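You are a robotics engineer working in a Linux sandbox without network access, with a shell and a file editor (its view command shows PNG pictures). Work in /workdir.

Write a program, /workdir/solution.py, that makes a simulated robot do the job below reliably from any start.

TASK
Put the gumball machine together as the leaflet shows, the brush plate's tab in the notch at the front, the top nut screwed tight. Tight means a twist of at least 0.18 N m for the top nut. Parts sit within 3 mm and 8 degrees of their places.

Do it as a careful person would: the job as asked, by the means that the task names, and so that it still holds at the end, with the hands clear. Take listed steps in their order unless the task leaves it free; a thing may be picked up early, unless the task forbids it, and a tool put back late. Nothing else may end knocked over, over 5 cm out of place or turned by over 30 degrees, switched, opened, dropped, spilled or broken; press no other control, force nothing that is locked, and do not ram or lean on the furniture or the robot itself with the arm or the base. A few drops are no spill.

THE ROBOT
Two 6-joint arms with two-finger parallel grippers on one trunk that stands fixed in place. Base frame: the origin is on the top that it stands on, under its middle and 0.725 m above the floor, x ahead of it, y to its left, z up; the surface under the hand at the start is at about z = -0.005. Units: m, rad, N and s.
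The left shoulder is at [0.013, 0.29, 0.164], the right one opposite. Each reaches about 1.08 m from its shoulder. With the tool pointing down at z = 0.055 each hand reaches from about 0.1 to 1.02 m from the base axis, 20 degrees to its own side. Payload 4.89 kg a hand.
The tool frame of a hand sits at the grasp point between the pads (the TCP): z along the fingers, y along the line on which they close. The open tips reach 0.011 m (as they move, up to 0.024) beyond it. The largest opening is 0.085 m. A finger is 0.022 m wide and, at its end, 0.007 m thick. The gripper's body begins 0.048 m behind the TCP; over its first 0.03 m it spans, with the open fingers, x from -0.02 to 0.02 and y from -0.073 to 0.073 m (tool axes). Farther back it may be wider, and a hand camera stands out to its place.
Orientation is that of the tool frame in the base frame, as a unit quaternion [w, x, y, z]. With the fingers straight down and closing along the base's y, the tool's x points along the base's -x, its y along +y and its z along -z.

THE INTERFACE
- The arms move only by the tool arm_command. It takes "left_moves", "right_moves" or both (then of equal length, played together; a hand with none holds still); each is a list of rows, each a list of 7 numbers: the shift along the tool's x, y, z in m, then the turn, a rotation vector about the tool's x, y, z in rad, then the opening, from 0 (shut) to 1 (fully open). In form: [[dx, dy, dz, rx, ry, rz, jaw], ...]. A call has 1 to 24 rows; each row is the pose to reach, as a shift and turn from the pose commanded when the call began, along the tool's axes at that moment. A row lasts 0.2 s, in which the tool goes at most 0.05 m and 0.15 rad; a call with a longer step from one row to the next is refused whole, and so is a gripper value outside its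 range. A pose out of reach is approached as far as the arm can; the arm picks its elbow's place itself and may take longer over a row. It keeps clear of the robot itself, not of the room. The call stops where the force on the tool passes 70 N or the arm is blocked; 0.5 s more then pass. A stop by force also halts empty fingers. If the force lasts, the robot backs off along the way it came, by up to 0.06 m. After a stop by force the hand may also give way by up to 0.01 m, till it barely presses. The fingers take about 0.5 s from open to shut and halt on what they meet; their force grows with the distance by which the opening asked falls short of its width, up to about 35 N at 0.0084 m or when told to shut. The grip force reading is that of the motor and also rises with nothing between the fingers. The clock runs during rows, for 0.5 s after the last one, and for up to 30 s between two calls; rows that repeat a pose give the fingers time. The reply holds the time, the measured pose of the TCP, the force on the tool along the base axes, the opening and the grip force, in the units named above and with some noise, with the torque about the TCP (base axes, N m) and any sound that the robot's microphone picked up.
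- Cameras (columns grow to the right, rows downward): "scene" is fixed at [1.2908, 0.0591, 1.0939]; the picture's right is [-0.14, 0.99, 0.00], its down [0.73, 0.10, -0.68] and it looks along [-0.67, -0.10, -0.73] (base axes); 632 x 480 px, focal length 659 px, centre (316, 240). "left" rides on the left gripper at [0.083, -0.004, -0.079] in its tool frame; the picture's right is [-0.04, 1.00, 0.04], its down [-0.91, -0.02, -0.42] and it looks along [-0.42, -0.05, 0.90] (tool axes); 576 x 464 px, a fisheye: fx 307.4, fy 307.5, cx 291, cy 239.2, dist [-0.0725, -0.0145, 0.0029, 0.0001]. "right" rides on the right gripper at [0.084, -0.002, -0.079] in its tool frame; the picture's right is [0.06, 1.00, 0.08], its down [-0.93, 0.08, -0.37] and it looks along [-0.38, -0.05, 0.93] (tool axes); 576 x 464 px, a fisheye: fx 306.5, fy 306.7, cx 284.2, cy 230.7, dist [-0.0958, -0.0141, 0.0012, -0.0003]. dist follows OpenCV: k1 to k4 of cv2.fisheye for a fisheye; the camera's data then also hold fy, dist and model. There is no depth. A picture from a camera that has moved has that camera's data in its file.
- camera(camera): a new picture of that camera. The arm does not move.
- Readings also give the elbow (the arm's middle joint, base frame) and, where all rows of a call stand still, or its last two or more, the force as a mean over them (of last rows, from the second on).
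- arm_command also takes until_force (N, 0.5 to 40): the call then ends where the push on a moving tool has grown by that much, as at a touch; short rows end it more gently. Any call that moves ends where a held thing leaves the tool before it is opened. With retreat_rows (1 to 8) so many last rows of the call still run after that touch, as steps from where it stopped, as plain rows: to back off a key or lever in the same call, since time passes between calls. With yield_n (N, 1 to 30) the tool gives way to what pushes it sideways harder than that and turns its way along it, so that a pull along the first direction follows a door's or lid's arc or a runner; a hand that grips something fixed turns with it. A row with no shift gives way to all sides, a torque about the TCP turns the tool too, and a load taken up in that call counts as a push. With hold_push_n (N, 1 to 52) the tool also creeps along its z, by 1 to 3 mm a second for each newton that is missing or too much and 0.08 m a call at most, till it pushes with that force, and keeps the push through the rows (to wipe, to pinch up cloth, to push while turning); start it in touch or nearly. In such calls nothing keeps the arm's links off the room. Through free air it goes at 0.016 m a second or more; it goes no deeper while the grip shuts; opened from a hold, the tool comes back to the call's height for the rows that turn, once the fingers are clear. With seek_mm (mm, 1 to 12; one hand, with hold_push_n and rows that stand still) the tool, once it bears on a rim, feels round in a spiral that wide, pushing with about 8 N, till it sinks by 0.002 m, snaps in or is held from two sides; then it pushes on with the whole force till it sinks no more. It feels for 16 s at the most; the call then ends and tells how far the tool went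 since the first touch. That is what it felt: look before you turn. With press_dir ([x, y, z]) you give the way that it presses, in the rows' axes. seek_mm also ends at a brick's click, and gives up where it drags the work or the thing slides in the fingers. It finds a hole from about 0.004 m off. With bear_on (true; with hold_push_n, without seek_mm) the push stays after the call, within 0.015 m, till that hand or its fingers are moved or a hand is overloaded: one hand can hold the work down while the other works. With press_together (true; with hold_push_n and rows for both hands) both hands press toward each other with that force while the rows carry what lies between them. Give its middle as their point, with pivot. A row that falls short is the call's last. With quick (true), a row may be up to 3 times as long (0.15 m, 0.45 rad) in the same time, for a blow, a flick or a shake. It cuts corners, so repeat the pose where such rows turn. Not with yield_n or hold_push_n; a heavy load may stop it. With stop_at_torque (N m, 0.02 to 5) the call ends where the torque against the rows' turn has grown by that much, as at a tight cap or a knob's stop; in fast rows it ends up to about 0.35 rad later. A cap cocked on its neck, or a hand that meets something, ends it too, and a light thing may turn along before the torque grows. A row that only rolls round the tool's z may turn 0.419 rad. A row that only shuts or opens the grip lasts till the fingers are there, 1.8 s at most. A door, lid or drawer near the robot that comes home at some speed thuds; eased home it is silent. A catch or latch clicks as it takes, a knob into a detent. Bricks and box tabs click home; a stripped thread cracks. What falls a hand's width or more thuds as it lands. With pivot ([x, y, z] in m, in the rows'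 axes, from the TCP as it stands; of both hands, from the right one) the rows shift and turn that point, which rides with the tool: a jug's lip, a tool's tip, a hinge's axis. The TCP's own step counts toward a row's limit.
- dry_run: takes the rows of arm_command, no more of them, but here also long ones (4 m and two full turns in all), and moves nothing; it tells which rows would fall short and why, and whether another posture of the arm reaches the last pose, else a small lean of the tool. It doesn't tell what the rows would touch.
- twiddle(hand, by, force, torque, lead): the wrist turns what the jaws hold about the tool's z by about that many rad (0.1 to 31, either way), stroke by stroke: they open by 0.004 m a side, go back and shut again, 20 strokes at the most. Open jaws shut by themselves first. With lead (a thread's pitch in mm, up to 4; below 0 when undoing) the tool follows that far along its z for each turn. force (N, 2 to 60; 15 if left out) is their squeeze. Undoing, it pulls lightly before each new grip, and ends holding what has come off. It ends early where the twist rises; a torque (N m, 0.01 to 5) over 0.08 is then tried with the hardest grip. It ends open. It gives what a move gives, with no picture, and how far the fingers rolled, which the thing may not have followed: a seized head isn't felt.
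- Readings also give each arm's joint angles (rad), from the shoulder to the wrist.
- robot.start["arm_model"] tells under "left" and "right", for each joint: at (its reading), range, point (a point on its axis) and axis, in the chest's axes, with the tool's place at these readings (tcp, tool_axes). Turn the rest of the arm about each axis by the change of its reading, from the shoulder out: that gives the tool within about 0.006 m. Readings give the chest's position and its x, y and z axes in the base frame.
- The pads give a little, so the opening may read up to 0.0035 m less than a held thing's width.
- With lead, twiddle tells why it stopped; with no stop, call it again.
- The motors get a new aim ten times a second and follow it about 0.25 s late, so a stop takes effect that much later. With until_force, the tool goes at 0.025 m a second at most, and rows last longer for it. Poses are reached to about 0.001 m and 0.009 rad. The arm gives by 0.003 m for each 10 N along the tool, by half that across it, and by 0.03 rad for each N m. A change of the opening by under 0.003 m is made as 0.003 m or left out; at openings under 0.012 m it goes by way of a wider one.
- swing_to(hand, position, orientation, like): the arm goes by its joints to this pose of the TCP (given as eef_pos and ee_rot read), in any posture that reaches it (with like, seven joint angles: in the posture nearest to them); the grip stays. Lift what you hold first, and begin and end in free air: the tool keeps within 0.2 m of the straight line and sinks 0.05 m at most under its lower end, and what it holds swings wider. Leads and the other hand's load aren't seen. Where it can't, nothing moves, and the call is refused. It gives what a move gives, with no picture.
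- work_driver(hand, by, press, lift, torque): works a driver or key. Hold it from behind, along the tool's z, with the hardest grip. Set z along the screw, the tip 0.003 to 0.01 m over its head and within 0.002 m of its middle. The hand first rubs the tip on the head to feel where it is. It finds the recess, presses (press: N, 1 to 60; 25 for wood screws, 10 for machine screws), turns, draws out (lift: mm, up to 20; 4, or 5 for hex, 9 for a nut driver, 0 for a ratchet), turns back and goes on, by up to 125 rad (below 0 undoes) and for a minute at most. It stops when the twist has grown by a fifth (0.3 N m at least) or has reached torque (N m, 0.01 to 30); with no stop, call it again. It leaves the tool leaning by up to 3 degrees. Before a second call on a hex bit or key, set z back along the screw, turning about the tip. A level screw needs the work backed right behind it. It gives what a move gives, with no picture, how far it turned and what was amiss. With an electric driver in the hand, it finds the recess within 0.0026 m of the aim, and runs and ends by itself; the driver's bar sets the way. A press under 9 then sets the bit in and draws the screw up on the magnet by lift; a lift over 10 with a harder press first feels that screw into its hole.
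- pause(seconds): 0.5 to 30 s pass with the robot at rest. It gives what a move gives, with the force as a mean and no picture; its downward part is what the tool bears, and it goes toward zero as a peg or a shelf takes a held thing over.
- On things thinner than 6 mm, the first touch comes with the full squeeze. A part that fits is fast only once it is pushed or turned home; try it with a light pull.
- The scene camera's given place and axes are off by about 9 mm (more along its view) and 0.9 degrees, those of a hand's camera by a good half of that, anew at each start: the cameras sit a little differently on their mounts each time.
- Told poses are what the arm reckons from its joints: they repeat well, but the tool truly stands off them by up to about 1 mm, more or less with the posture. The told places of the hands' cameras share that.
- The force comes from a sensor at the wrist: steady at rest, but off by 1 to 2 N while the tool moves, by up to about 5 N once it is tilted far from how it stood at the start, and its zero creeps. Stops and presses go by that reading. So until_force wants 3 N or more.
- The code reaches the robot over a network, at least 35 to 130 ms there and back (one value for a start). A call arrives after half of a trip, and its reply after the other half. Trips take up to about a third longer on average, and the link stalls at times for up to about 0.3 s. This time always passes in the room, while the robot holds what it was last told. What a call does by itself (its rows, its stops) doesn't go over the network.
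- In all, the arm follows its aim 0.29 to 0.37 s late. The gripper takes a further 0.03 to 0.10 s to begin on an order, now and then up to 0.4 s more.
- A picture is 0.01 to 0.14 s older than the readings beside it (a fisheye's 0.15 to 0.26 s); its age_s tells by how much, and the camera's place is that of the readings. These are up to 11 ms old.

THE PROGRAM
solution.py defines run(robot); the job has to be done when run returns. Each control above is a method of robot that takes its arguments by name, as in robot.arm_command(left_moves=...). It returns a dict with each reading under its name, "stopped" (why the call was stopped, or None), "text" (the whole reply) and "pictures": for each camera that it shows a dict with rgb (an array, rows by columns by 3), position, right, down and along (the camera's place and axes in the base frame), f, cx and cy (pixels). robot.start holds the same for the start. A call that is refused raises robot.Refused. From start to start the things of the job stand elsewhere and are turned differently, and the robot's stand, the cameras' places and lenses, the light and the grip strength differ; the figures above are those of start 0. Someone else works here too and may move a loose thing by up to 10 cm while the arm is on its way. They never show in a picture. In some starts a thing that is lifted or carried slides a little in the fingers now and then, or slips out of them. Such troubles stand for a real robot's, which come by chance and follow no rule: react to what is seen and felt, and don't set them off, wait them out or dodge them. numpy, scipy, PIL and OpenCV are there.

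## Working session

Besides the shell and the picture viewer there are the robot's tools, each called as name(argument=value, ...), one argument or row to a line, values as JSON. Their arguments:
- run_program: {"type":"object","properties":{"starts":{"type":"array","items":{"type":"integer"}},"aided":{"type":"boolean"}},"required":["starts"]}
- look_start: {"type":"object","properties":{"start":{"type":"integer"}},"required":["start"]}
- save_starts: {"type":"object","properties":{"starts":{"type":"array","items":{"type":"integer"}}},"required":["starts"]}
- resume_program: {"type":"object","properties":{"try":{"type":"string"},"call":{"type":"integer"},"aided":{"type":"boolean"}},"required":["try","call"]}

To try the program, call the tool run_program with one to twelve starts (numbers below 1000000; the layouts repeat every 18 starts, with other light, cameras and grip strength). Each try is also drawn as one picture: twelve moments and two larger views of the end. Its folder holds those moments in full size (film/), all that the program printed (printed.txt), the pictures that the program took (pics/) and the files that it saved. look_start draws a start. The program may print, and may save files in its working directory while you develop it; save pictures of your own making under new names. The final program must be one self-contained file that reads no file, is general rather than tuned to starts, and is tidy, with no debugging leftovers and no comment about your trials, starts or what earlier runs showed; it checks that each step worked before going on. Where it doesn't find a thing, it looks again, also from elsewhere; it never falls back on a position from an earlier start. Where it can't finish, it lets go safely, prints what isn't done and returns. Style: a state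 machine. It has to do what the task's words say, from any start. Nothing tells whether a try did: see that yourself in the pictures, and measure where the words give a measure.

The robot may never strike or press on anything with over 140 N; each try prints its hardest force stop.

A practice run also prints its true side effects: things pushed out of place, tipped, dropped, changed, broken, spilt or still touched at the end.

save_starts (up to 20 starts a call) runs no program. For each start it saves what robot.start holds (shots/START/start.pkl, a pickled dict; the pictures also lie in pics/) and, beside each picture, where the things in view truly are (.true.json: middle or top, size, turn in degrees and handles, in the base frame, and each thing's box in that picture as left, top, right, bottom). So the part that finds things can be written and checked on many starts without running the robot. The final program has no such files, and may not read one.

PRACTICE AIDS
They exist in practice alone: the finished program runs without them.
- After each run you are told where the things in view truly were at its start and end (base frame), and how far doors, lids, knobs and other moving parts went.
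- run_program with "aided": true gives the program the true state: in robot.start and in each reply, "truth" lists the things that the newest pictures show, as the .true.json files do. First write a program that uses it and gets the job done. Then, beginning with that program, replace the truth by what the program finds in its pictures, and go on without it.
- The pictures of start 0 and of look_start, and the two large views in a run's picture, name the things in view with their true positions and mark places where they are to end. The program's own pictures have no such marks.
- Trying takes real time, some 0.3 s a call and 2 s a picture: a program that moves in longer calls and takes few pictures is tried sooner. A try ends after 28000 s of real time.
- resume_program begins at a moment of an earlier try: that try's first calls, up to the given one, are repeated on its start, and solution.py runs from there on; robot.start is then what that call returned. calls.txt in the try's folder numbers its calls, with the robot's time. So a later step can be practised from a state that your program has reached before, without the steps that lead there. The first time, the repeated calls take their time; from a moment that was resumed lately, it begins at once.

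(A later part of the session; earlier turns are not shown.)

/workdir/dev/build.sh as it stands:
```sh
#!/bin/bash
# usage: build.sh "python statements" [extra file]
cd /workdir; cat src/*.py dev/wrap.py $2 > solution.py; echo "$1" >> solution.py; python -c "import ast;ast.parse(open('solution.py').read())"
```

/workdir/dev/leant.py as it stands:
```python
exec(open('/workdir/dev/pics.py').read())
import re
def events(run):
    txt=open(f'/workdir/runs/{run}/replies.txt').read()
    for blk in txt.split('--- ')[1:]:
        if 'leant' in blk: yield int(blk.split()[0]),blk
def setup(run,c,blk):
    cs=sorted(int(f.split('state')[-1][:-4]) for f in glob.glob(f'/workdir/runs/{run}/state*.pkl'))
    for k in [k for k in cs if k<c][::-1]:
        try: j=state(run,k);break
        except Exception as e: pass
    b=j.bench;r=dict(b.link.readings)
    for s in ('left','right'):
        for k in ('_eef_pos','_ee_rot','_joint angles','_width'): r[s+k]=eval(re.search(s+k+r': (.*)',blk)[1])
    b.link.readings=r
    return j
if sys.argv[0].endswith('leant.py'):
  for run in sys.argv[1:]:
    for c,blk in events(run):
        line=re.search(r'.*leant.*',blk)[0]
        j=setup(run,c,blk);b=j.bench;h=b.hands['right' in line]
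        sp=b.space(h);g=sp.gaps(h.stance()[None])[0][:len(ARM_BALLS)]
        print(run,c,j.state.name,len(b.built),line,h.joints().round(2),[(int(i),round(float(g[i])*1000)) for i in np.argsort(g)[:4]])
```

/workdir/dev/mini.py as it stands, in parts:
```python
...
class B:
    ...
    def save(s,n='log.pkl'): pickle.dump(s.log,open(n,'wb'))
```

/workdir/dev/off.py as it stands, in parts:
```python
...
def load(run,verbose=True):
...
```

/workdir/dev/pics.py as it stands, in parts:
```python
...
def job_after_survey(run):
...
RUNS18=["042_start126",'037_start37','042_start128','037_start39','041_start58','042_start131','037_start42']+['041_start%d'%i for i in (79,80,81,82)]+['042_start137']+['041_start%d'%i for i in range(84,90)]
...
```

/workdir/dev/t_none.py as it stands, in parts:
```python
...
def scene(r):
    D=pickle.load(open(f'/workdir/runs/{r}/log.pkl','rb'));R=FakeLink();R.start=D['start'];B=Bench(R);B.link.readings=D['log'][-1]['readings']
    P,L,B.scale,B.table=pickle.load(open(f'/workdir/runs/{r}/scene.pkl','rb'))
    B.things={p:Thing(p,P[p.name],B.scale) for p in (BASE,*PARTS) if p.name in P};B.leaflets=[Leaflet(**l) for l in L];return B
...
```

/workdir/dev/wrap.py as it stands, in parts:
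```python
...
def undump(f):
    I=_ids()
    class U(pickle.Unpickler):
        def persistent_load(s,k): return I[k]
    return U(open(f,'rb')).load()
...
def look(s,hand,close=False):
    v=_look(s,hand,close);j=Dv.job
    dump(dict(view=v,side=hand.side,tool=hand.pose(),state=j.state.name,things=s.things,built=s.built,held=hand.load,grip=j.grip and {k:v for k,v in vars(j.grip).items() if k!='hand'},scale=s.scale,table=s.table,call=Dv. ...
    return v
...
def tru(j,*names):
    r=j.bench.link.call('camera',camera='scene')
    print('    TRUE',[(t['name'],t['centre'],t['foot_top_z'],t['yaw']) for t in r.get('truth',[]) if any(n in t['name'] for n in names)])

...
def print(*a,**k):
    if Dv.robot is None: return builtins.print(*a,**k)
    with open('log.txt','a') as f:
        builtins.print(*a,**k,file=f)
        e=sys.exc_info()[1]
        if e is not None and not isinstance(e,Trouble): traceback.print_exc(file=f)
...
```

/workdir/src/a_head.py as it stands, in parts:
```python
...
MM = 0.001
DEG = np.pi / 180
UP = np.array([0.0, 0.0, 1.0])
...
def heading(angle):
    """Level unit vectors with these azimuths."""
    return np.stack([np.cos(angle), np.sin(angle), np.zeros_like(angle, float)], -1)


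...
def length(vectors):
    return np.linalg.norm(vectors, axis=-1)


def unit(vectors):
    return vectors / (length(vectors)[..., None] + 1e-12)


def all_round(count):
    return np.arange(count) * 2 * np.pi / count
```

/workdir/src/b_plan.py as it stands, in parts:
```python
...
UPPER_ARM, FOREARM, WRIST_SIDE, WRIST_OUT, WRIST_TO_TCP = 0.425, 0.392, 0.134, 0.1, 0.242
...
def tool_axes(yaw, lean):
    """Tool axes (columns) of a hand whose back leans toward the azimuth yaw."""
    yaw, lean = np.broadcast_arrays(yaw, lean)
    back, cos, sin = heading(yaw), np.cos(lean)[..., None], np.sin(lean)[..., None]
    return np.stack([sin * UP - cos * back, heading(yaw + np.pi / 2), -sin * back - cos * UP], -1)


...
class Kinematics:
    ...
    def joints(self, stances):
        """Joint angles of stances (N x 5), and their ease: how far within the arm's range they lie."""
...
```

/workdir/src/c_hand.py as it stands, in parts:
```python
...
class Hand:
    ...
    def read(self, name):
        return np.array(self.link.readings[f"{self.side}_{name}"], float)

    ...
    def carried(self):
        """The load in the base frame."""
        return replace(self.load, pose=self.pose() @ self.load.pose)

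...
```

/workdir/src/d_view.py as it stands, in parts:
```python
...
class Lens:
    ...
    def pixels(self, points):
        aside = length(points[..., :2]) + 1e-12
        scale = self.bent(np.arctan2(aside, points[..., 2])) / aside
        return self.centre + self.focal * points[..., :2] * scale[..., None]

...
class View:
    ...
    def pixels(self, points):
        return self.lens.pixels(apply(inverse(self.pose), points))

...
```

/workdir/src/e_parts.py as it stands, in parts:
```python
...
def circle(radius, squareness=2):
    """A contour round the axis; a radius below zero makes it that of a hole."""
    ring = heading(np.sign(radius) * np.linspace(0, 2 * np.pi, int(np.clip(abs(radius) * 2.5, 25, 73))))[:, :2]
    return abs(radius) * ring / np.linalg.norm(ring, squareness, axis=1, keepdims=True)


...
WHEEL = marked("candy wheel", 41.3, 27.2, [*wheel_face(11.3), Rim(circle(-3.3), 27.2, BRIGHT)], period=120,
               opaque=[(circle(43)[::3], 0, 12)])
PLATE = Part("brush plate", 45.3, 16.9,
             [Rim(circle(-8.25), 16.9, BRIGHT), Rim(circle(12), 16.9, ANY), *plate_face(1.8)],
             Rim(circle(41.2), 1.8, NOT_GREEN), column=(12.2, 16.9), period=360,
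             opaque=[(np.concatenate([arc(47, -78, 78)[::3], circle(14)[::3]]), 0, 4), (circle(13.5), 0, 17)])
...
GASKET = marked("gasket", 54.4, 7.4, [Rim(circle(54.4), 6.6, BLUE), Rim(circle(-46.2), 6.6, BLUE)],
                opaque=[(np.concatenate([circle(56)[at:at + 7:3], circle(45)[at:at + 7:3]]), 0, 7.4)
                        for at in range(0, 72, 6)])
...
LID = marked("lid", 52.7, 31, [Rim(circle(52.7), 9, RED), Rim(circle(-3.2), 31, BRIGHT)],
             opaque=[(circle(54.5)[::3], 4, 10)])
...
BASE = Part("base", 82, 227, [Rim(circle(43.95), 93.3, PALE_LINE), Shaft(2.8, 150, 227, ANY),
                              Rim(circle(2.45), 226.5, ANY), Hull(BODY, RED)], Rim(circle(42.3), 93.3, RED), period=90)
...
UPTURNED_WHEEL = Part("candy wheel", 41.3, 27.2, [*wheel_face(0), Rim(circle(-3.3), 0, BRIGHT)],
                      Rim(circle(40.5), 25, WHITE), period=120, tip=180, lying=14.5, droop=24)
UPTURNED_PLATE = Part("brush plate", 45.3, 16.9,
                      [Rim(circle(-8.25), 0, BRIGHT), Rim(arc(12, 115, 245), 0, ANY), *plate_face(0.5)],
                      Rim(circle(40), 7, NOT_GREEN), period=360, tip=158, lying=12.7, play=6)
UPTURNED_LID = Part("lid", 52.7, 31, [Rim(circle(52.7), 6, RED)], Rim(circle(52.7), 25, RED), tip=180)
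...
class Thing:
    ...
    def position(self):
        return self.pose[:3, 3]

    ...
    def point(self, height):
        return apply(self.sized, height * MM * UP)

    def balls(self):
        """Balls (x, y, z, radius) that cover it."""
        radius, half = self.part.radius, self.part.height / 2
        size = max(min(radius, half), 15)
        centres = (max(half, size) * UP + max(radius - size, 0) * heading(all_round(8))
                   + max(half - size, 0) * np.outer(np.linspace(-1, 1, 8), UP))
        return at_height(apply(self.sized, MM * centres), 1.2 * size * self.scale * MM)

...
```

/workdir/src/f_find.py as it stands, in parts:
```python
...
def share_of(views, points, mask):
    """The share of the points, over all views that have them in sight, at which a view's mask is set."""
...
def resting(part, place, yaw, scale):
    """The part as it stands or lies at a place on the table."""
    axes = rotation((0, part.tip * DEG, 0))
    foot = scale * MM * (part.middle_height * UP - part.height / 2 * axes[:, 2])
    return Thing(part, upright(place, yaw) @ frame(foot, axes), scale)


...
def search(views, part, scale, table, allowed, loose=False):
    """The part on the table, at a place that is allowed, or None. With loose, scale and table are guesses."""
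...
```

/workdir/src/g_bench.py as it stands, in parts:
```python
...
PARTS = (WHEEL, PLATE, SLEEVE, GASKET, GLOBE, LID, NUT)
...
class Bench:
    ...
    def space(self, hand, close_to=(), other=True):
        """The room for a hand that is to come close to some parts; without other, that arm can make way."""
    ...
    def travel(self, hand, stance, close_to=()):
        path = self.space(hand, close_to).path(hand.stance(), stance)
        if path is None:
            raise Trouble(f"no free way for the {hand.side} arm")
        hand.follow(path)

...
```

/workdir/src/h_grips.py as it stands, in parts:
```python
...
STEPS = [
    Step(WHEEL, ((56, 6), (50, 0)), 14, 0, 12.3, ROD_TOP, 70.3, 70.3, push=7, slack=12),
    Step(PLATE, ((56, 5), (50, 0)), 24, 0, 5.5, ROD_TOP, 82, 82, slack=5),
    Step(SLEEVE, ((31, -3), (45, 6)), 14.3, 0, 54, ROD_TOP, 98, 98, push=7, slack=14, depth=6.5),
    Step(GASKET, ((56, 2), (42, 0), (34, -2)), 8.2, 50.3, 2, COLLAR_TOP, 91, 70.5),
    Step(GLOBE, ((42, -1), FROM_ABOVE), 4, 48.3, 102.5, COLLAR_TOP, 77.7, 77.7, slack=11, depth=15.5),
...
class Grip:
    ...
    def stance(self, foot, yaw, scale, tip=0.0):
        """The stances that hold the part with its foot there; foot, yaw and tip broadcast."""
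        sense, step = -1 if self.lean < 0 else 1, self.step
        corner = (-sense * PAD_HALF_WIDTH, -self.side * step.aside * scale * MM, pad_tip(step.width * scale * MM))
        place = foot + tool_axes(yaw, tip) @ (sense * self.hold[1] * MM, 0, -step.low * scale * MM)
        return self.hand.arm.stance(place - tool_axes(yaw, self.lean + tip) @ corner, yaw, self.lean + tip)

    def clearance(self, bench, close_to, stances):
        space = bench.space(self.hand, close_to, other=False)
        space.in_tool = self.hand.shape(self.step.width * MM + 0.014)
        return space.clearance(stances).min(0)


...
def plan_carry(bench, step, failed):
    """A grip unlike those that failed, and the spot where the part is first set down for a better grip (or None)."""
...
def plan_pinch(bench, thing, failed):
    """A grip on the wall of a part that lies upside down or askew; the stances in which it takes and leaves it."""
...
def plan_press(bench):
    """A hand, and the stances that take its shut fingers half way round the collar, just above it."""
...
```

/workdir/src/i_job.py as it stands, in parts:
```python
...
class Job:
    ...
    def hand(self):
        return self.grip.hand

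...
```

View /tmp/v.png

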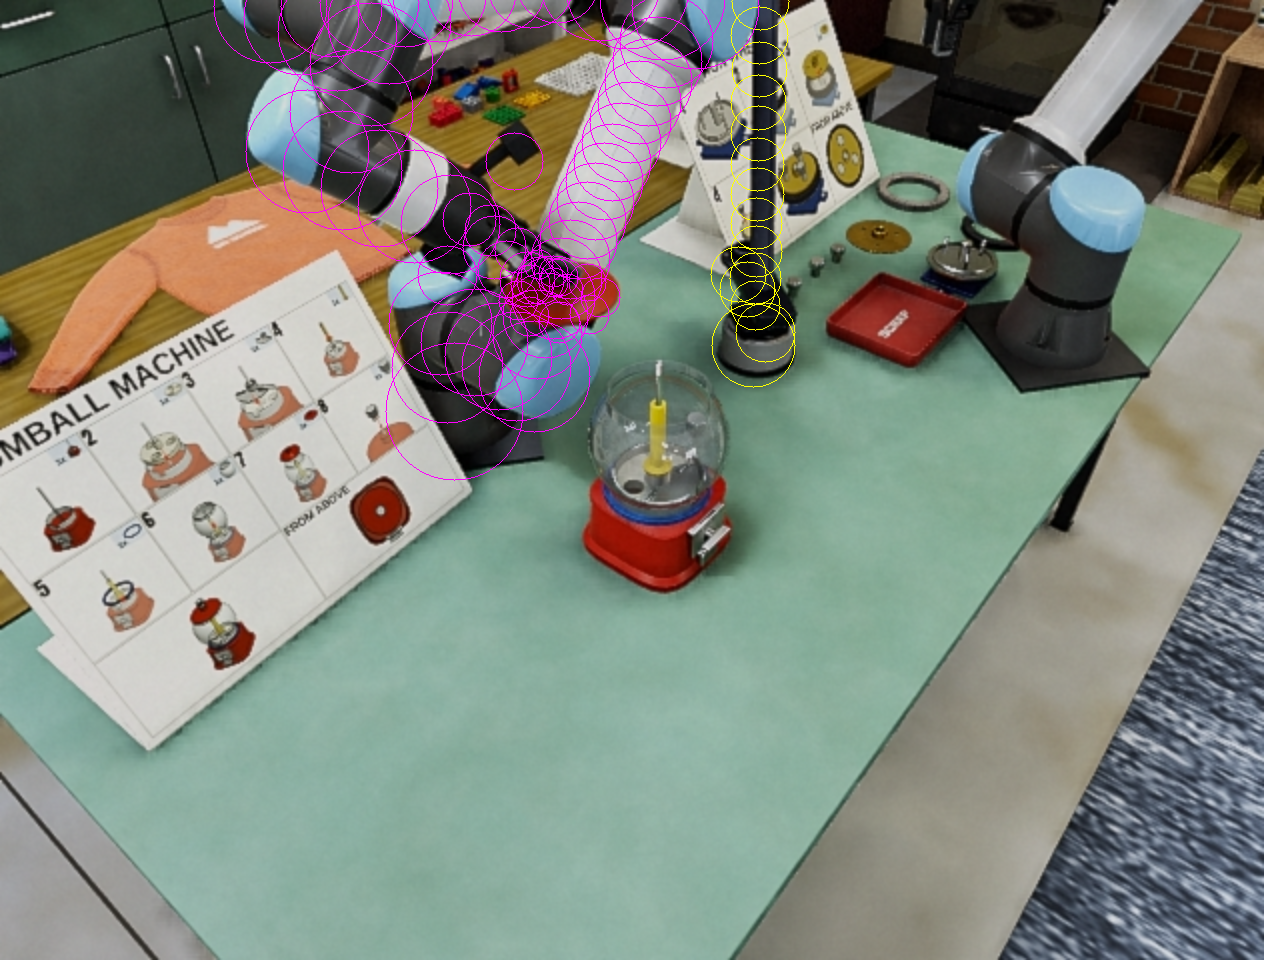

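```bash
cd /workdir && cat > /tmp/t.py <<'E'
exec(open('/workdir/dev/leant.py').read())
def frames(h):
    J=h.joints();sw=h.arm.mirror*J[0];ahead=heading(sw);ip=lambda a:np.sin(a)*ahead+np.cos(a)*UP
    side=h.arm.mirror*heading(sw+np.pi/2);fa=J[1]+J[2]
    return (h.arm.shoulder,np.array([ip(J[1]),ip(J[1]+np.pi/2),side])),(h.arm.shoulder+UPPER_ARM*ip(J[1]),np.array([ip(fa),ip(fa+np.pi/2),side]))
txt=open('runs/071_start302/replies.txt').read();blk=[x for x in txt.split('--- ') if 'leant' in x][0]
j=setup('063_start302',381,blk);b=j.bench;h=b.hands[1];(o,A),_=frames(h)
L=h.carried();print(L.position,LID.radius,b.scale)
print(((L.position+LID.radius*b.scale*MM*heading(all_round(24))-o)@A.T).round(3))
print('force',A@unit(np.array([10.9,-.5,6.56+.3])))
for run in ('057_start229','064_start406','044_start152','044_start156','043_start133','043_start135','041_start80'):
    for c,blk in events(run):
        line=re.search(r'.*leant.*',blk)[0];s='right' if 'right' in line else 'left'
        print(run,c,line,re.search(s+r'_force.*',blk)[0],re.search(s+r'_joint.*',blk)[0])
E
python /tmp/t.py; grep -n "globe" runs/064_start406/log.txt | sed -n 1,40p | cut -c1-200
```

```text
[ 0.2302 -0.2959  0.2724] 52.7 1.1005750897664641
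[[0.057 0.1   0.257]
 [0.065 0.09  0.264]
 [0.075 0.079 0.268]
 [0.084 0.068 0.268]
 [0.094 0.057 0.264]
 [0.102 0.047 0.257]
 [0.109 0.038 0.246]
 [0.114 0.033 0.233]
 [0.117 0.03  0.218]
 [0.117 0.03  0.203]
 [0.114 0.033 0.188]
 [0.109 0.039 0.175]
 [0.102 0.047 0.165]
 [0.094 0.057 0.157]
 [0.084 0.068 0.153]
 [0.074 0.079 0.153]
 [0.065 0.091 0.157]
 [0.057 0.101 0.165]
 [0.05  0.109 0.175]
 [0.045 0.114 0.189]
 [0.042 0.117 0.203]
 [0.042 0.117 0.218]
 [0.045 0.114 0.233]
 [0.05  0.109 0.246]]
force [0.054  0.7595 0.6483]
057_start229 119 the left upper arm leant on something, up to 10 N left_force: [1.4, 0.3, 1.8] left_joint angles: [0.398, 0.188, 0.0, 1.627, 1.639, 1.969, -1.138]
064_start406 347 the right upper arm leant on something, up to 13 N right_force: [-0.9, -0.2, -0.6] right_joint angles: [0.23, 0.419, 0.0, 1.096, 1.513, 1.567, -2.911]
064_start406 390 the right upper arm leant on something, up to 18 N right_force: [-0.5, -0.7, -0.7] right_joint angles: [0.133, 0.293, 0.0, 1.267, 1.567, 1.574, -1.702]
064_start406 396 the right upper arm leant on something, up to 4 N right_force: [-2.4, 0.8, 0.2] right_joint angles: [-0.229, -0.175, 0.0, 2.143, 2.724, 1.778, -2.93]
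044_start152 303 the left upper arm leant on something, up to 31 N left_force: [-0.4, -0.4, -0.5] left_joint angles: [-1.077, -0.744, 0.0, 2.208, 1.459, 1.571, -0.162]
044_start152 305 the left upper arm leant on something, up to 19 N left_force: [-0.5, 0.1, -0.1] left_joint angles: [-0.398, -0.564, 0.0, 2.15, 1.581, 1.567, 0.518]
044_start152 329 the left upper arm leant on something, up to 26 N left_force: [-0.6, -0.4, -0.1] left_joint angles: [-1.115, -0.867, 0.0, 2.218, 1.354, 1.569, -0.438]
044_start152 331 the left upper arm leant on something, up to 24 N left_force: [-0.6, -0.2, -0.1] left_joint angles: [-0.349, -0.651, 0.0, 2.164, 1.517, 1.573, 0.33]
044_start156 257 the left forearm leant on something, up to 7 N left_force: [-2.9, -1.2, -0.7] left_joint angles: [0.101, 0.515, 0.0, 1.784, 1.422, 1.6, -0.019]
043_start133 372 the right forearm leant on something, up to 4 N right_force: [-0.4, -1.9, 0.1] right_joint angles: [0.99, 1.157, 0.0, 0.602, 0.976, 1.613, -0.04]
043_start133 376 the right forearm leant on something, up to 9 N right_force: [-3.2, 0.0, -2.7] right_joint angles: [0.852, 0.976, 0.0, 1.126, 2.402, 0.836, -1.133]
043_start133 378 the right forearm leant on something, up to 6 N right_force: [-3.0, 0.6, -2.5] right_joint angles: [0.853, 0.988, 0.0, 1.133, 2.429, 0.838, -1.121]
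043_start133 379 the right forearm leant on something, up to 24 N right_force: [-2.3, 0.1, -1.3] right_joint angles: [0.853, 1.03, 0.0, 1.138, 2.487, 0.841, -1.11]
043_start135 45 the right forearm leant on something, up to 55 N right_force: [-0.2, -0.9, 0.7] right_joint angles: [-0.485, -0.073, 0.0, 2.475, 2.847, 1.531, -0.084]
043_start135 46 the right forearm leant on something, up to 60 N right_force: [-0.5, -0.7, 0.4] right_joint angles: [-0.482, -0.072, 0.0, 2.477, 2.854, 1.536, -0.082]
043_start135 47 the right forearm leant on something, up to 60 N right_force: [0.2, 1.4, 0.4] right_joint angles: [-0.44, 0.372, 0.0, 1.662, 1.482, 1.6, -0.044]
041_start80 300 the left upper arm leant on something, up to 26 N left_force: [-0.2, -0.4, -0.1] left_joint angles: [-1.063, -0.742, 0.0, 2.206, 1.463, 1.573, -0.154]
041_start80 302 the left upper arm leant on something, up to 22 N left_force: [0.0, 0.4, -0.3] left_joint angles: [-0.389, -0.557, 0.0, 2.142, 1.581, 1.571, 0.522]
142:    fit globe pic 74 agree 0.64 seen 0.83 shift [-0.3  1.1  0. ] yaw 0.0 true-est [ 1. -1. -1.] tall -2
143:    fit globe pic 75 agree 0.66 seen 0.76 shift [0.3 0.2 0. ] yaw 0.0 true-est [ 1. -1. -1.] tall -2
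145:    fit globe pic 76 agree 0.59 seen 0.62 shift [-0.7  0.4  0. ] yaw 0.0 true-est [ 1. -1. -1.] tall +0
153:AIM: the globe does not show in the fingers
159:SET_DOWN: the globe slipped out of the fingers
163:    find globe pic 83 False
164:    find globe pic 83 False
165:    find globe pic 84 False
166:    find globe pic 85 False
167:    find globe pic 86 ('0.67', 90, array([0.1548, 0.2663, 0.0762]), array([-0.9368,  0.1957,  0.2899]), 'true-est [ 1. -0. -0.] tall +113 yaw 15')
168:    find globe pic 88 ('0.56', 90, array([0.1544, 0.2658, 0.0762]), array([-0.9316,  0.2028,  0.3016]), 'true-est [ 2.  0. -0.] tall +113 yaw 7')
176:    find globe pic 90 False
177:    find globe pic 90 False
178:    find globe pic 91 False
179:    find globe pic 92 ('0.51', 90, array([0.1558, 0.2661, 0.0762]), array([-0.9328,  0.1712,  0.3171]), 'true-est [ 0.  1. -0.] tall +114 yaw 25')
180:    find globe pic 94 ('0.57', 90, array([0.1545, 0.2668, 0.0762]), array([-0.9365,  0.1845,  0.2982]), 'true-est [ 1.  0. -0.] tall +114 yaw 7')
184:    fit globe pic 95 agree 0.70 seen 0.85 shift [2.2 2.5 0.6] yaw -10.1 true-est [-0.  0. -0.] tall +114 yaw 19
190:SET_DOWN: the globe slipped out of the fingers
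194:    find globe pic 97 False
195:    find globe pic 97 False
196:    find globe pic 98 False
197:    find globe pic 99 False
198:    find globe pic 100 False
199:    find globe pic 101 False
200:    find globe pic 102 False
201:    find globe pic 103 False
202:    find globe pic 104 False
203:    find globe pic 105 False
204:    find globe pic 106 False
205:    find globe pic 107 False
206:    find globe pic 108 False
207:    find globe pic 109 False
208:    find globe pic 110 False
209:    find globe pic 111 False
210:    find globe pic 112 False
211:SEEK: not found: globe
215:    find globe pic 114 False
216:    find globe pic 114 False
217:    find globe pic 115 False
218:    find globe pic 116 False
```

```bash
cd /workdir && cat > dev/p_lean.py <<'E'
def probe(j):
    b=j.bench;h=b.hands[1]
    tru(j,'base','globe','leaf','sleeve')
    for k,(p,d) in enumerate((((.64,-.22,.24),.3),((.35,-.3,.3),.35))):
      for lean in (75,):
        yaws=all_round(24);axes=tool_axes(yaws,lean*DEG);L=b.hands[0]
        for dd in (d,d+.1,d+.2,d+.3):
          st=L.arm.stance(np.array(p)-dd*(axes@L.mount[:3,2])-axes@L.mount[:3,3],yaws,lean*DEG)
          room=b.space(L).clearance(st);print(room.round(2))
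          ok=np.flatnonzero(room>0.03)
          if len(ok): break
        for i in ok[[0,-1]]:
            try: b.travel(L,st[i]);b.look(L)
            except Trouble as e: print(e)
E
dev/build.sh "Dv.resume=('070_start526',32)" "dev/p_lean.py"
```

```text
(no output)
```

resume_program(
  try="070_start526",
  call=37,
  aided=true,
)

```text
start 526: the program ran to its end; ended at 131 s after 11 calls; force stops 0; side effects: gum base is still touched; picture: runs/072_start526/film.png
truly, at the start (base frame, m): candy wheel middle [0.716, -0.394, 0.008], turned -66.0 degrees; brush plate middle [0.785, -0.167, 0.003], turned -48.0 degrees; rod sleeve middle [0.495, -0.259, 0.036], turned -133.0 degrees; gasket middle [0.699, -0.649, -0.002], turned 154.0 degrees; globe middle [0.542, 0.045, 0.054], turned -3.0 degrees; gumball machine lid middle [0.555, -0.48, 0.01], turned -31.0 degrees; top nut middle [0.689, -0.059, 0.006], turned 88.0 degrees; gumball machine base middle [0.63, -0.251, 0.113], turned 41.0 degrees; thumb nut middle [0.503, 0.286, 0.007], turned -40.0 degrees; thumb nut middle [0.529, 0.345, 0.007], turned -26.0 degrees; scrap tray middle [0.707, 0.275, 0.007], turned 116.0 degrees; thumb nut middle [0.513, 0.419, 0.007], turned -40.0 degrees
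truly, at the end (base frame, m): candy wheel middle [0.716, -0.394, 0.008], turned -66.0 degrees; brush plate middle [0.785, -0.167, 0.003], turned -48.0 degrees; rod sleeve middle [0.495, -0.259, 0.036], turned -133.0 degrees; gasket middle [0.699, -0.649, -0.002], turned 154.0 degrees; globe middle [0.542, 0.045, 0.054], turned -3.0 degrees; gumball machine lid middle [0.555, -0.48, 0.01], turned -31.0 degrees; top nut middle [0.689, -0.059, 0.006], turned 88.0 degrees; gumball machine base middle [0.63, -0.252, 0.113], turned 41.0 degrees; scrap tray middle [0.707, 0.275, 0.007], turned 116.0 degrees
```

```bash
cd /workdir && cat runs/072_start526/log.txt | cut -c1-250; ls runs/072_start526/pics; rm -f /tmp/v.png; python -c "
from PIL import Image
import glob
a=[Image.open(f) for f in sorted(glob.glob('runs/072_start526/pics/*.png'))]
m=Image.new('RGB',(3*632,2*480))
for i,x in enumerate(a): m.paste(x,((i%3)*632,(i//3)*480))
m.save('/tmp/v.png');print(m.size)"
```

```text
    TRUE [('rod sleeve', [0.495, -0.259, 0.036], [-0.006, 0.078], -133.0), ('globe', [0.542, 0.045, 0.054], [-0.006, 0.115], -3.0), ('gumball machine base', [0.63, -0.252, 0.113], [-0.006, 0.233], 41.0)]
[-0.3  -0.3  -0.3  -0.3  -0.3   0.    0.    0.01  0.04 -0.1  -0.08 -0.07 -0.13 -0.36 -0.39 -0.3  -0.3  -0.3  -0.3  -0.3  -0.3  -0.3  -0.3  -0.3 ]
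[-0.3  -0.3  -0.3   0.04  0.03 -0.01 -0.05 -0.05 -0.13 -0.05 -0.03 -0.3  -0.41 -0.3  -0.3  -0.3  -0.3  -0.3  -0.3  -0.3  -0.3  -0.3  -0.3  -0.3 ]
051_scene.json
051_scene.png
056_left.json
056_left.png
058_left.json
058_left.png
061_left.json
061_left.png
063_left.json
063_left.png
(1896, 960)
```

View /tmp/v.png

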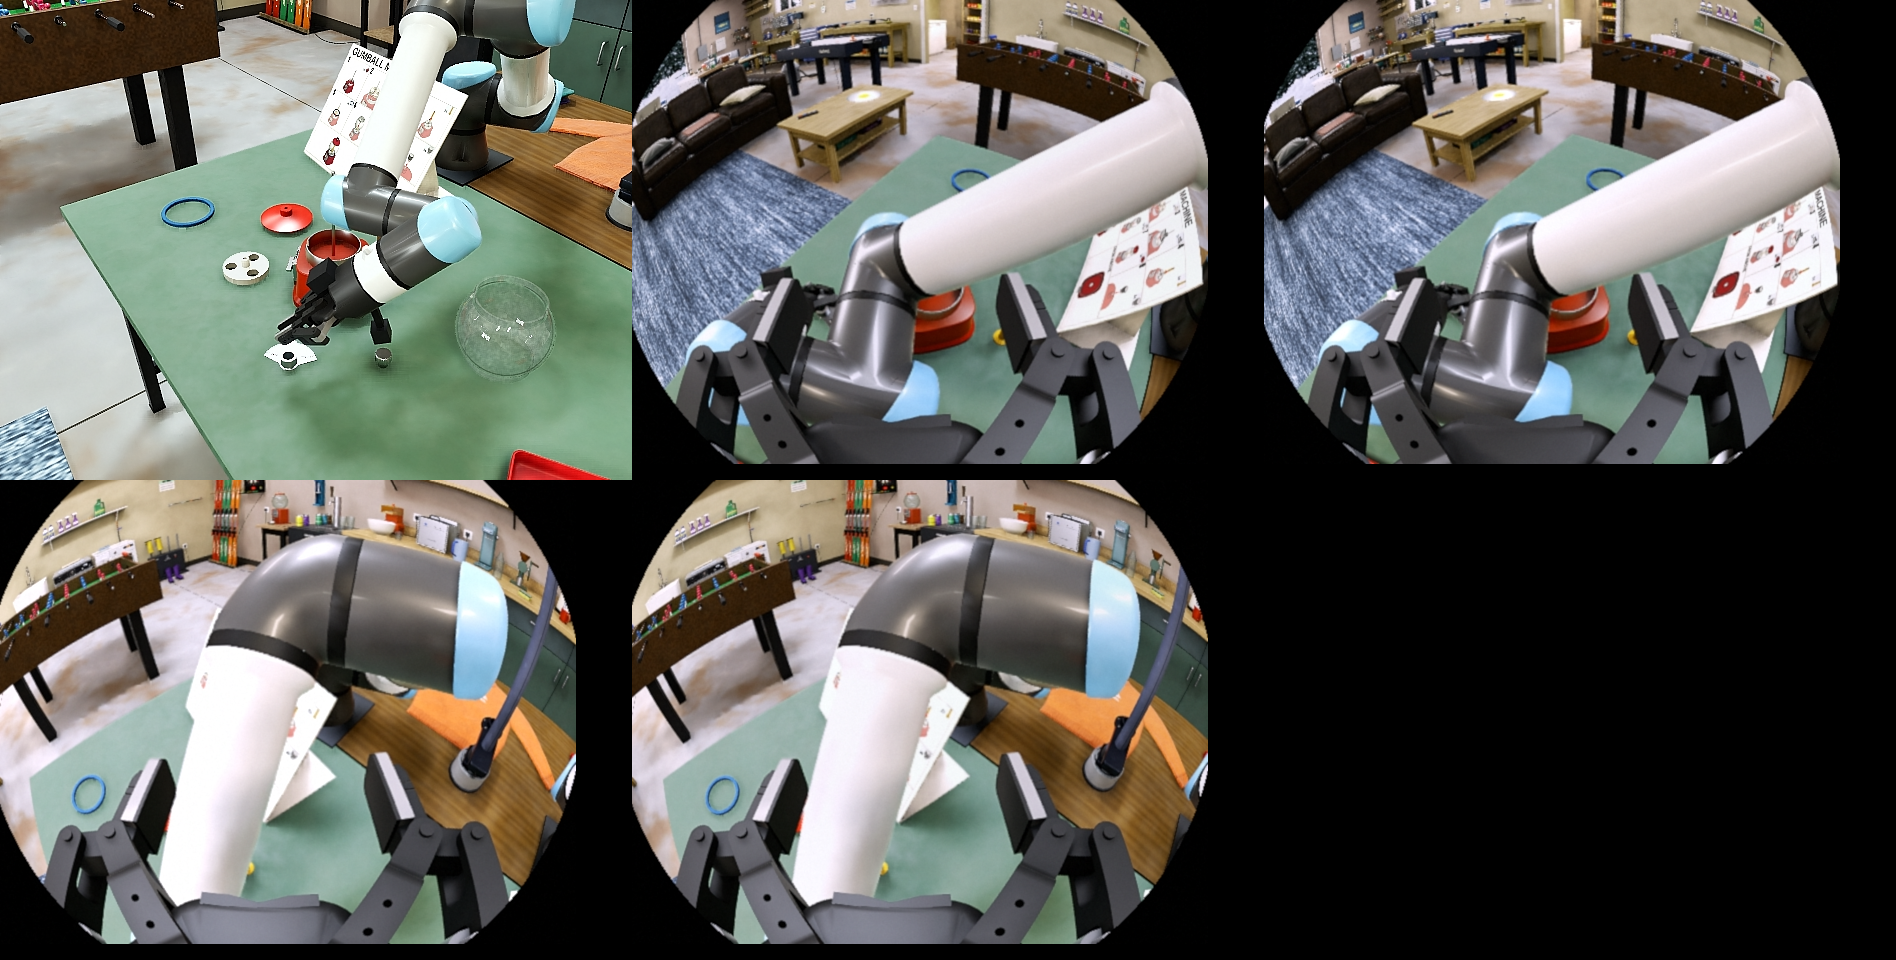

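```bash
cd /workdir && rm -f /tmp/v.png; cat > /tmp/t.py <<'E'
exec(open('/workdir/dev/leant.py').read())
import json
f=sorted(glob.glob('runs/072_start526/pics/*scene.json'))[-1];d=json.load(open(f))
im=cv2.resize(cv2.imread(f.replace('.json','.png')),None,fx=3,fy=3)
blk=[x for c,x in events('070_start526')][0]
j=setup('070_start526',33,blk);b=j.bench;h=b.hands[1]
rod=np.array([(*b.things[BASE].point(z),.003) for z in range(70,228,10)]+[(*b.things[BASE].point(227),.003)])
for B,c in((rod,(0,255,255)),(h.balls(),(255,0,255))):
    for x in B:
        p=x[:3]-d['position'];z=p@d['along']
        cv2.circle(im,(int(3*(d['cx']+d['f']*(p@d['right'])/z)),int(3*(d['cy']+d['f']*(p@d['down'])/z))),int(3*d['f']*x[3]/z),c,1)
v=undump(sorted(glob.glob('runs/072_start526/pic*.pkl'))[0])['view']
i2=cv2.resize(v.rgb[...,::-1].copy(),None,fx=2.5,fy=2.5)
for B,c in((rod,(0,255,255)),(h.balls()[20:42],(255,0,255))):
    for x in B:
        a=unit(x[:3]-v.eye);u=unit(np.cross(a,UP));w=np.cross(a,u)
        P=x[:3]+x[3]*(heading(all_round(30))@np.array([u,w,a]))
        cv2.polylines(i2,[np.int32(2.5*v.pixels(P))],True,c,1)
cv2.imwrite('/tmp/v.png',np.hstack([im[200:1000,800:1600],i2[250:1050,200:1200]]))
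print(b.link.robot.start['arm_model']['right'] if b.link.robot else pickle.load(open(glob.glob('shots/*/start.pkl')[0],'rb'))['arm_model']['right'])
E
python /tmp/t.py
```

```text
{'at': [-0.54559, -0.1604, 0.0, 1.67255, 1.51215, 1.56957, -0.54646], 'range': [[-2.96706, 2.96706], [-1.65806, 1.95477], [0.0, 0.0], [0.03491, 2.86234], [-1.15192, 4.76475], [-2.96706, 2.96706], [-3.05433, 3.05433]], 'point': [[0.06, -0.42, 0.0], [0.1316, -0.302, 0.0], [0.1316, -0.302, 0.0], [0.0056, -0.3788, 0.4196], [0.3401, -0.5819, 0.4425], [0.406, -0.4733, 0.4425], [0.4916, -0.5251, 0.3425]], 'axis': [[0.0, 0.0, 1.0], [0.519, 0.8548, 0.0], [0.0, 0.0, 0.0], [0.519, 0.8548, 0.0], [-0.519, -0.8548, 0.0], [-0.8548, 0.519, 0.0001], [0.0005, 0.001, -1.0]], 'slides': [False, False, False, False, False, False, False], 'tcp': [0.4916, -0.525, 0.2005], 'tool_axes': [[-1.0, -0.0008, -0.0005], [-0.0008, 1.0, 0.001], [0.0005, 0.001, -1.0]]}
```

View /tmp/v.png

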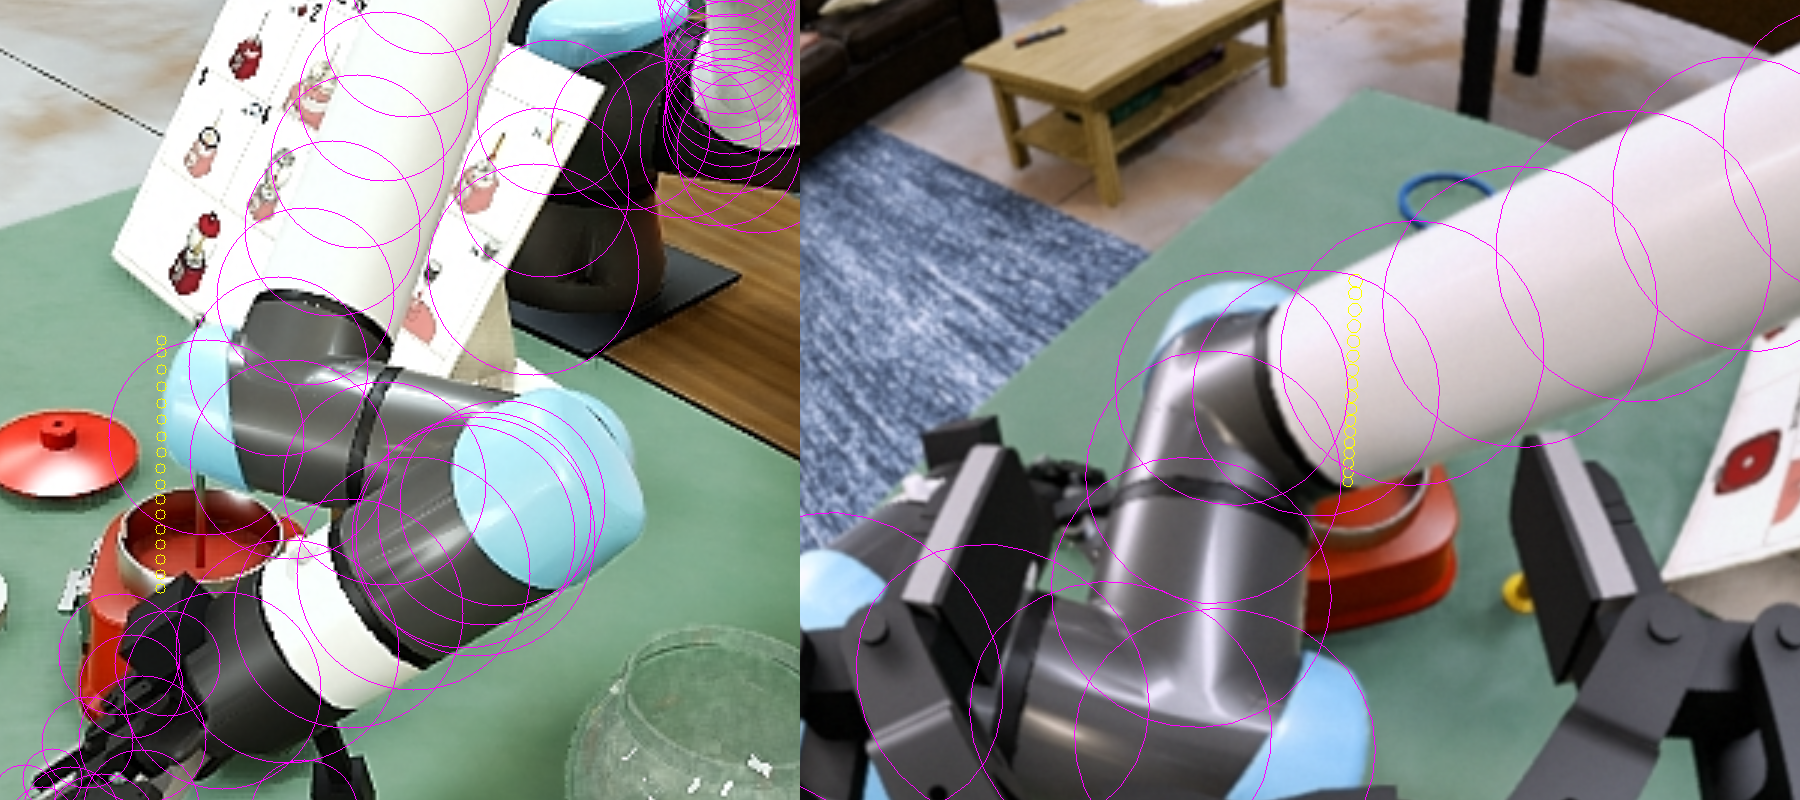

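```bash
cd /workdir && cat dev/t_plan.py dev/t_up.py dev/t_right.py dev/ed.py | cut -c1-260
```

```text
exec(open('/workdir/dev/off.py').read())
for r in AROUND[int(sys.argv[1])::2]:
    D=masked(r);B=D['B'];views=D['HV'];t0=time.time()
    B.leaflets=find_leaflets(views)
    plain=[B.things[p] for p in (BASE,WHEEL,LID,GASKET) if B.find(p,views,loose=True)]
    B.scale,B.table=np.median([(t.scale,t.position[2]) for t in plain],0)
    miss=[p.name for p in (BASE,GLOBE,WHEEL,LID,GASKET,SLEEVE,PLATE,NUT) if not B.find(p,views)]
    T={NAMES[n]:true_thing(r,n) for n in NAMES if n in truth(r)}
    err=max(length(B.things[p].position-t.position) for p,t in T.items() if p in B.things)
    b=B.things[BASE];sides=[replace(b,pose=b.pose@upright((0,0,0),a)) for a in all_round(4)];ch=[np.mean([.5]+[1-x for v in views for x in face_colours(s,v)]) for s in sides];B.things[BASE]=sides[np.argmax(ch)]
    print(r[-3:],len(B.leaflets),len(plain),'ds %.3f dz %.1f err %.1f'%(B.scale-true_scale(r),(B.table-T[GLOBE].position[2])*1e3,err*1e3),miss,np.sort(ch)[2:].round(2),BASE in T and round(wrap(yaw_of(B.things[BASE].pose)-yaw_of(T[BASE].pose))/DEG),'%.0fs'%(tim
    B.things.update(T);pickle.dump(({p.name:t.pose for p,t in B.things.items()},[vars(l) for l in B.leaflets],B.scale,B.table),open(f'/workdir/runs/{r}/scene.pkl','wb'))
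    print(' '.join('%s%d:%.0f'%(o[0][2].hand.side[0],round(o[0][2].lean/DEG),o[0][1]*1e3) if o else 'NONE' for o in [possible_grips(B,s) for s in STEPS]))
import sys; sys.argv=['x']
exec(open('/workdir/dev/pics.py').read())
run='044_start153';ims=[];c=None
for I in([17,18],[17],[18],[21],[18,21],[34,35],[51,52],[68,69],[23],[24],[25],[26],[27]):
    P=[pic(run,i) for i in I];V=[p['view'] for p in P];s,tb=P[0]['scale'],P[0]['table'];t0=time.time()
    f=search(V,UPTURNED_WHEEL,s,tb,lambda p:True)
    if c is None: c=f
    L=likely_places(V,UPTURNED_WHEEL,s,tb);d=length((L-c.middle)[:,:2])
    print(I,'%.2f'%length(V[0].eye-c.middle),np.argmin(d),d.min().round(3),f and ('%.2f'%f.agreement,f.middle,round(azimuth(f.pose[:3,2])/DEG)),round(time.time()-t0,1))
    if f and len(ims)<5: ims+=[overlay(v,f,size=300) for v in V]
    if len(I)==2 and f: g=f.fitted(V,may_move(.005*np.eye(3),.2*np.eye(3)),0);print('   free %.2f'%g.agreement,tilt_of(g.pose)/DEG,(g.middle[2]-tb)/s)
mont(ims,5,scale=1)
exec(open('/workdir/dev/pics.py').read())
rng=np.random.default_rng(1);import collections
tot=collections.Counter()
for run in RUNS18[int(sys.argv[1])::2]:
    line=[];j=job_after_survey(run);T=dict(j.bench.things)
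    for part,looks in((SLEEVE,LYING_SLEEVE),(GLOBE,LYING_GLOBE),(NUT,LYING_NUT)):
        b=j.bench;b.things=dict(T);n=PARTS.index(part);b.built=list(PARTS[:n]);src=b.things[part].position.copy();base=b.things[BASE].position
        for q in b.built: b.things.pop(q)
        s=''
        for k in range(5):
            for _ in range(100):
                x=src+rng.uniform(0,1)*(base-src)+rng.normal(0,.06,3)*(1,1,0)
                if all(length(x-t.position)>(q.radius+looks.radius*(1 if part is GLOBE else .6))*b.scale*MM for q,t in b.things.items() if q is not part) and share_of(b.overview,x[None],lambda v:v.table)>.5: break
            b.things[part]=resting(looks,x,rng.uniform(0,7),b.scale);t0=time.time()
            try: g,sp=plan_righting(b,STEPS[n],[]);r='D' if g.tip else 'r'
            except Trouble: r='X'
            tot[part.name,r]+=1;s+=' %s%.0f'%(r,length(x-base)*100)+('(%.0fs)'%(time.time()-t0) if time.time()-t0>8 else '')
        line.append(s)
    print(run,' |'.join(line),flush=True)
print(sorted(tot.items()))
def edit(f,*pairs):
    s=open('/workdir/src/'+f).read()
    for a,b in pairs:
        assert s.count(a)==1,(f,a,s.count(a))
        s=s.replace(a,b)
    open('/workdir/src/'+f,'w').write(s)
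def between(f,a,b,new):
    s=open('/workdir/src/'+f).read();i=s.index(a);j=s.index(b,i) if b else len(s)
    open('/workdir/src/'+f,'w').write(s[:i]+new+s[j:])
```

```bash
cd /workdir && rm -rf bak/src_070 && cp -r src bak/src_070 && cat > dev/t_all.py <<'E'
exec(open('/workdir/dev/pics.py').read())
rng=np.random.default_rng(1)
for run in RUNS18[int(sys.argv[1])::2]:
    j=job_after_survey(run);T=dict(j.bench.things);b=j.bench;s='';u=''
    for n,step in enumerate(STEPS):
        b.things=dict(T);b.built=list(PARTS[:n]);part=step.part
        for q in b.built: b.things.pop(q)
        try: g,sp=plan_carry(b,step,[]);s+=' %s%d:%.0f%s'%(g.hand.side[0],g.hold[0],g.room*1e3,'' if sp is None else '*')
        except Trouble: s+=' X'
        if part is GASKET:
            try: plan_press(b)
            except Trouble: s+='(noP)'
        looks={WHEEL:UPTURNED_WHEEL,PLATE:UPTURNED_PLATE,LID:UPTURNED_LID}.get(part)
        src=b.things[part].position.copy();base=b.things[BASE].position
        for k in range(3 if looks else 0):
            for _ in range(100):
                x=src+rng.uniform(0,1)*(base-src)+rng.normal(0,.04,3)*(1,1,0)
                if all(length(x-t.position)>(q.radius+looks.radius)*b.scale*MM for q,t in b.things.items() if q is not part) and share_of(b.overview,x[None],lambda v:v.table)>.5: break
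            b.things[part]=resting(looks,x,rng.uniform(0,7),b.scale)
            try: g,picks,_=plan_pinch(b,b.things[part],[]);u+=' %.0f'%(g.clearance(b,[part],picks)*1e3)
            except Trouble: u+=' X'
    print(run[-3:],s,'|',u,flush=True)
E
(python dev/t_all.py 0 > /tmp/a0.txt 2>&1 & python dev/t_all.py 1 > /tmp/a1.txt 2>&1; wait); cat /tmp/a0.txt /tmp/a1.txt
```

```text
126  l56:48 r50:40 l31:26 r56:40 r42:40 r50:40 r48:16* |  33 40 17 27 30 52 15 22 34
128  r56:58 r56:44 r31:59 r56:55 r42:68 r50:81 r0:7 |  21 29 28 8 X 4 18 30 31
t58  r50:7 l56:10 l31:30 r42:15 r42:69 r50:27 l0:39* |  10 0 9 X X X 18 35 12
t42  r50:8 r50:9 r31:37 r42:43 r42:42 r35:35 r0:41 |  13 11 1 16 4 2 32 12 17
t80  l56:31 l56:12 l31:37 l56:35 l42:48 l35:38 l0:2 |  X 1 -5 X -3 12 31 27 7
t82  r27:9* l15:32* r31:50 r42:15 r42:56 r35:29 r0:31 |  X 4 X X 5 X 9 30 11
t84  l56:35 l56:20 l31:34 l56:55 l42:92 l50:40 l48:21* |  X X -8 X 39 -3 25 32 10
t86  r56:29 r56:9 r31:53 r56:55 r42:91 r50:67 l0:39 |  13 15 2 X X 1 20 16 47
t88  r56:36 r56:37 r31:66 r56:35 r42:94 r50:38 r0:30 |  27 32 20 22 X 0 8 12 6
t37  l50:8 r50:11 r31:55 r56:55 r42:77 r50:81 r0:28 |  14 14 17 X 9 X 20 49 47
t39  r56:60 r50:22 r31:25 r56:55 r42:93 r50:80 l0:67 |  45 24 36 -0 -4 20 16 14 29
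131  r56:41 l50:24 r31:66 r56:55 r42:60 r50:76 r0:12 |  29 -7 -3 -0 19 -2 14 37 12
t79  r56:27 r56:10 r31:38 r56:37 r42:94 r50:62 r0:12 |  13 2 5 -7 -3 16 11 15 19
t81  r56:34 r56:51 r31:42 r56:46 r42:82 r50:74 l0:18 |  8 48 14 66 49 17 18 36 30
137  r27:7* l27:16* r31:38 r34:21 r42:36 r0:38 r48:14* |  X -6 X 14 -6 -0 12 9 -2
t85  r50:30 l50:34 r31:57 r56:44 r42:49 r50:59 l0:15 |  11 -4 18 X 10 36 16 21 17
t87  l56:17 r0:29* l31:37 l56:46 l42:87 l50:31 r15:59* |  -7 9 17 -0 X X 23 27 37
t89  r50:46 r15:32* r31:35 r56:24 r42:45 r35:35 r0:34 |  46 32 12 7 14 X 31 12 25
```

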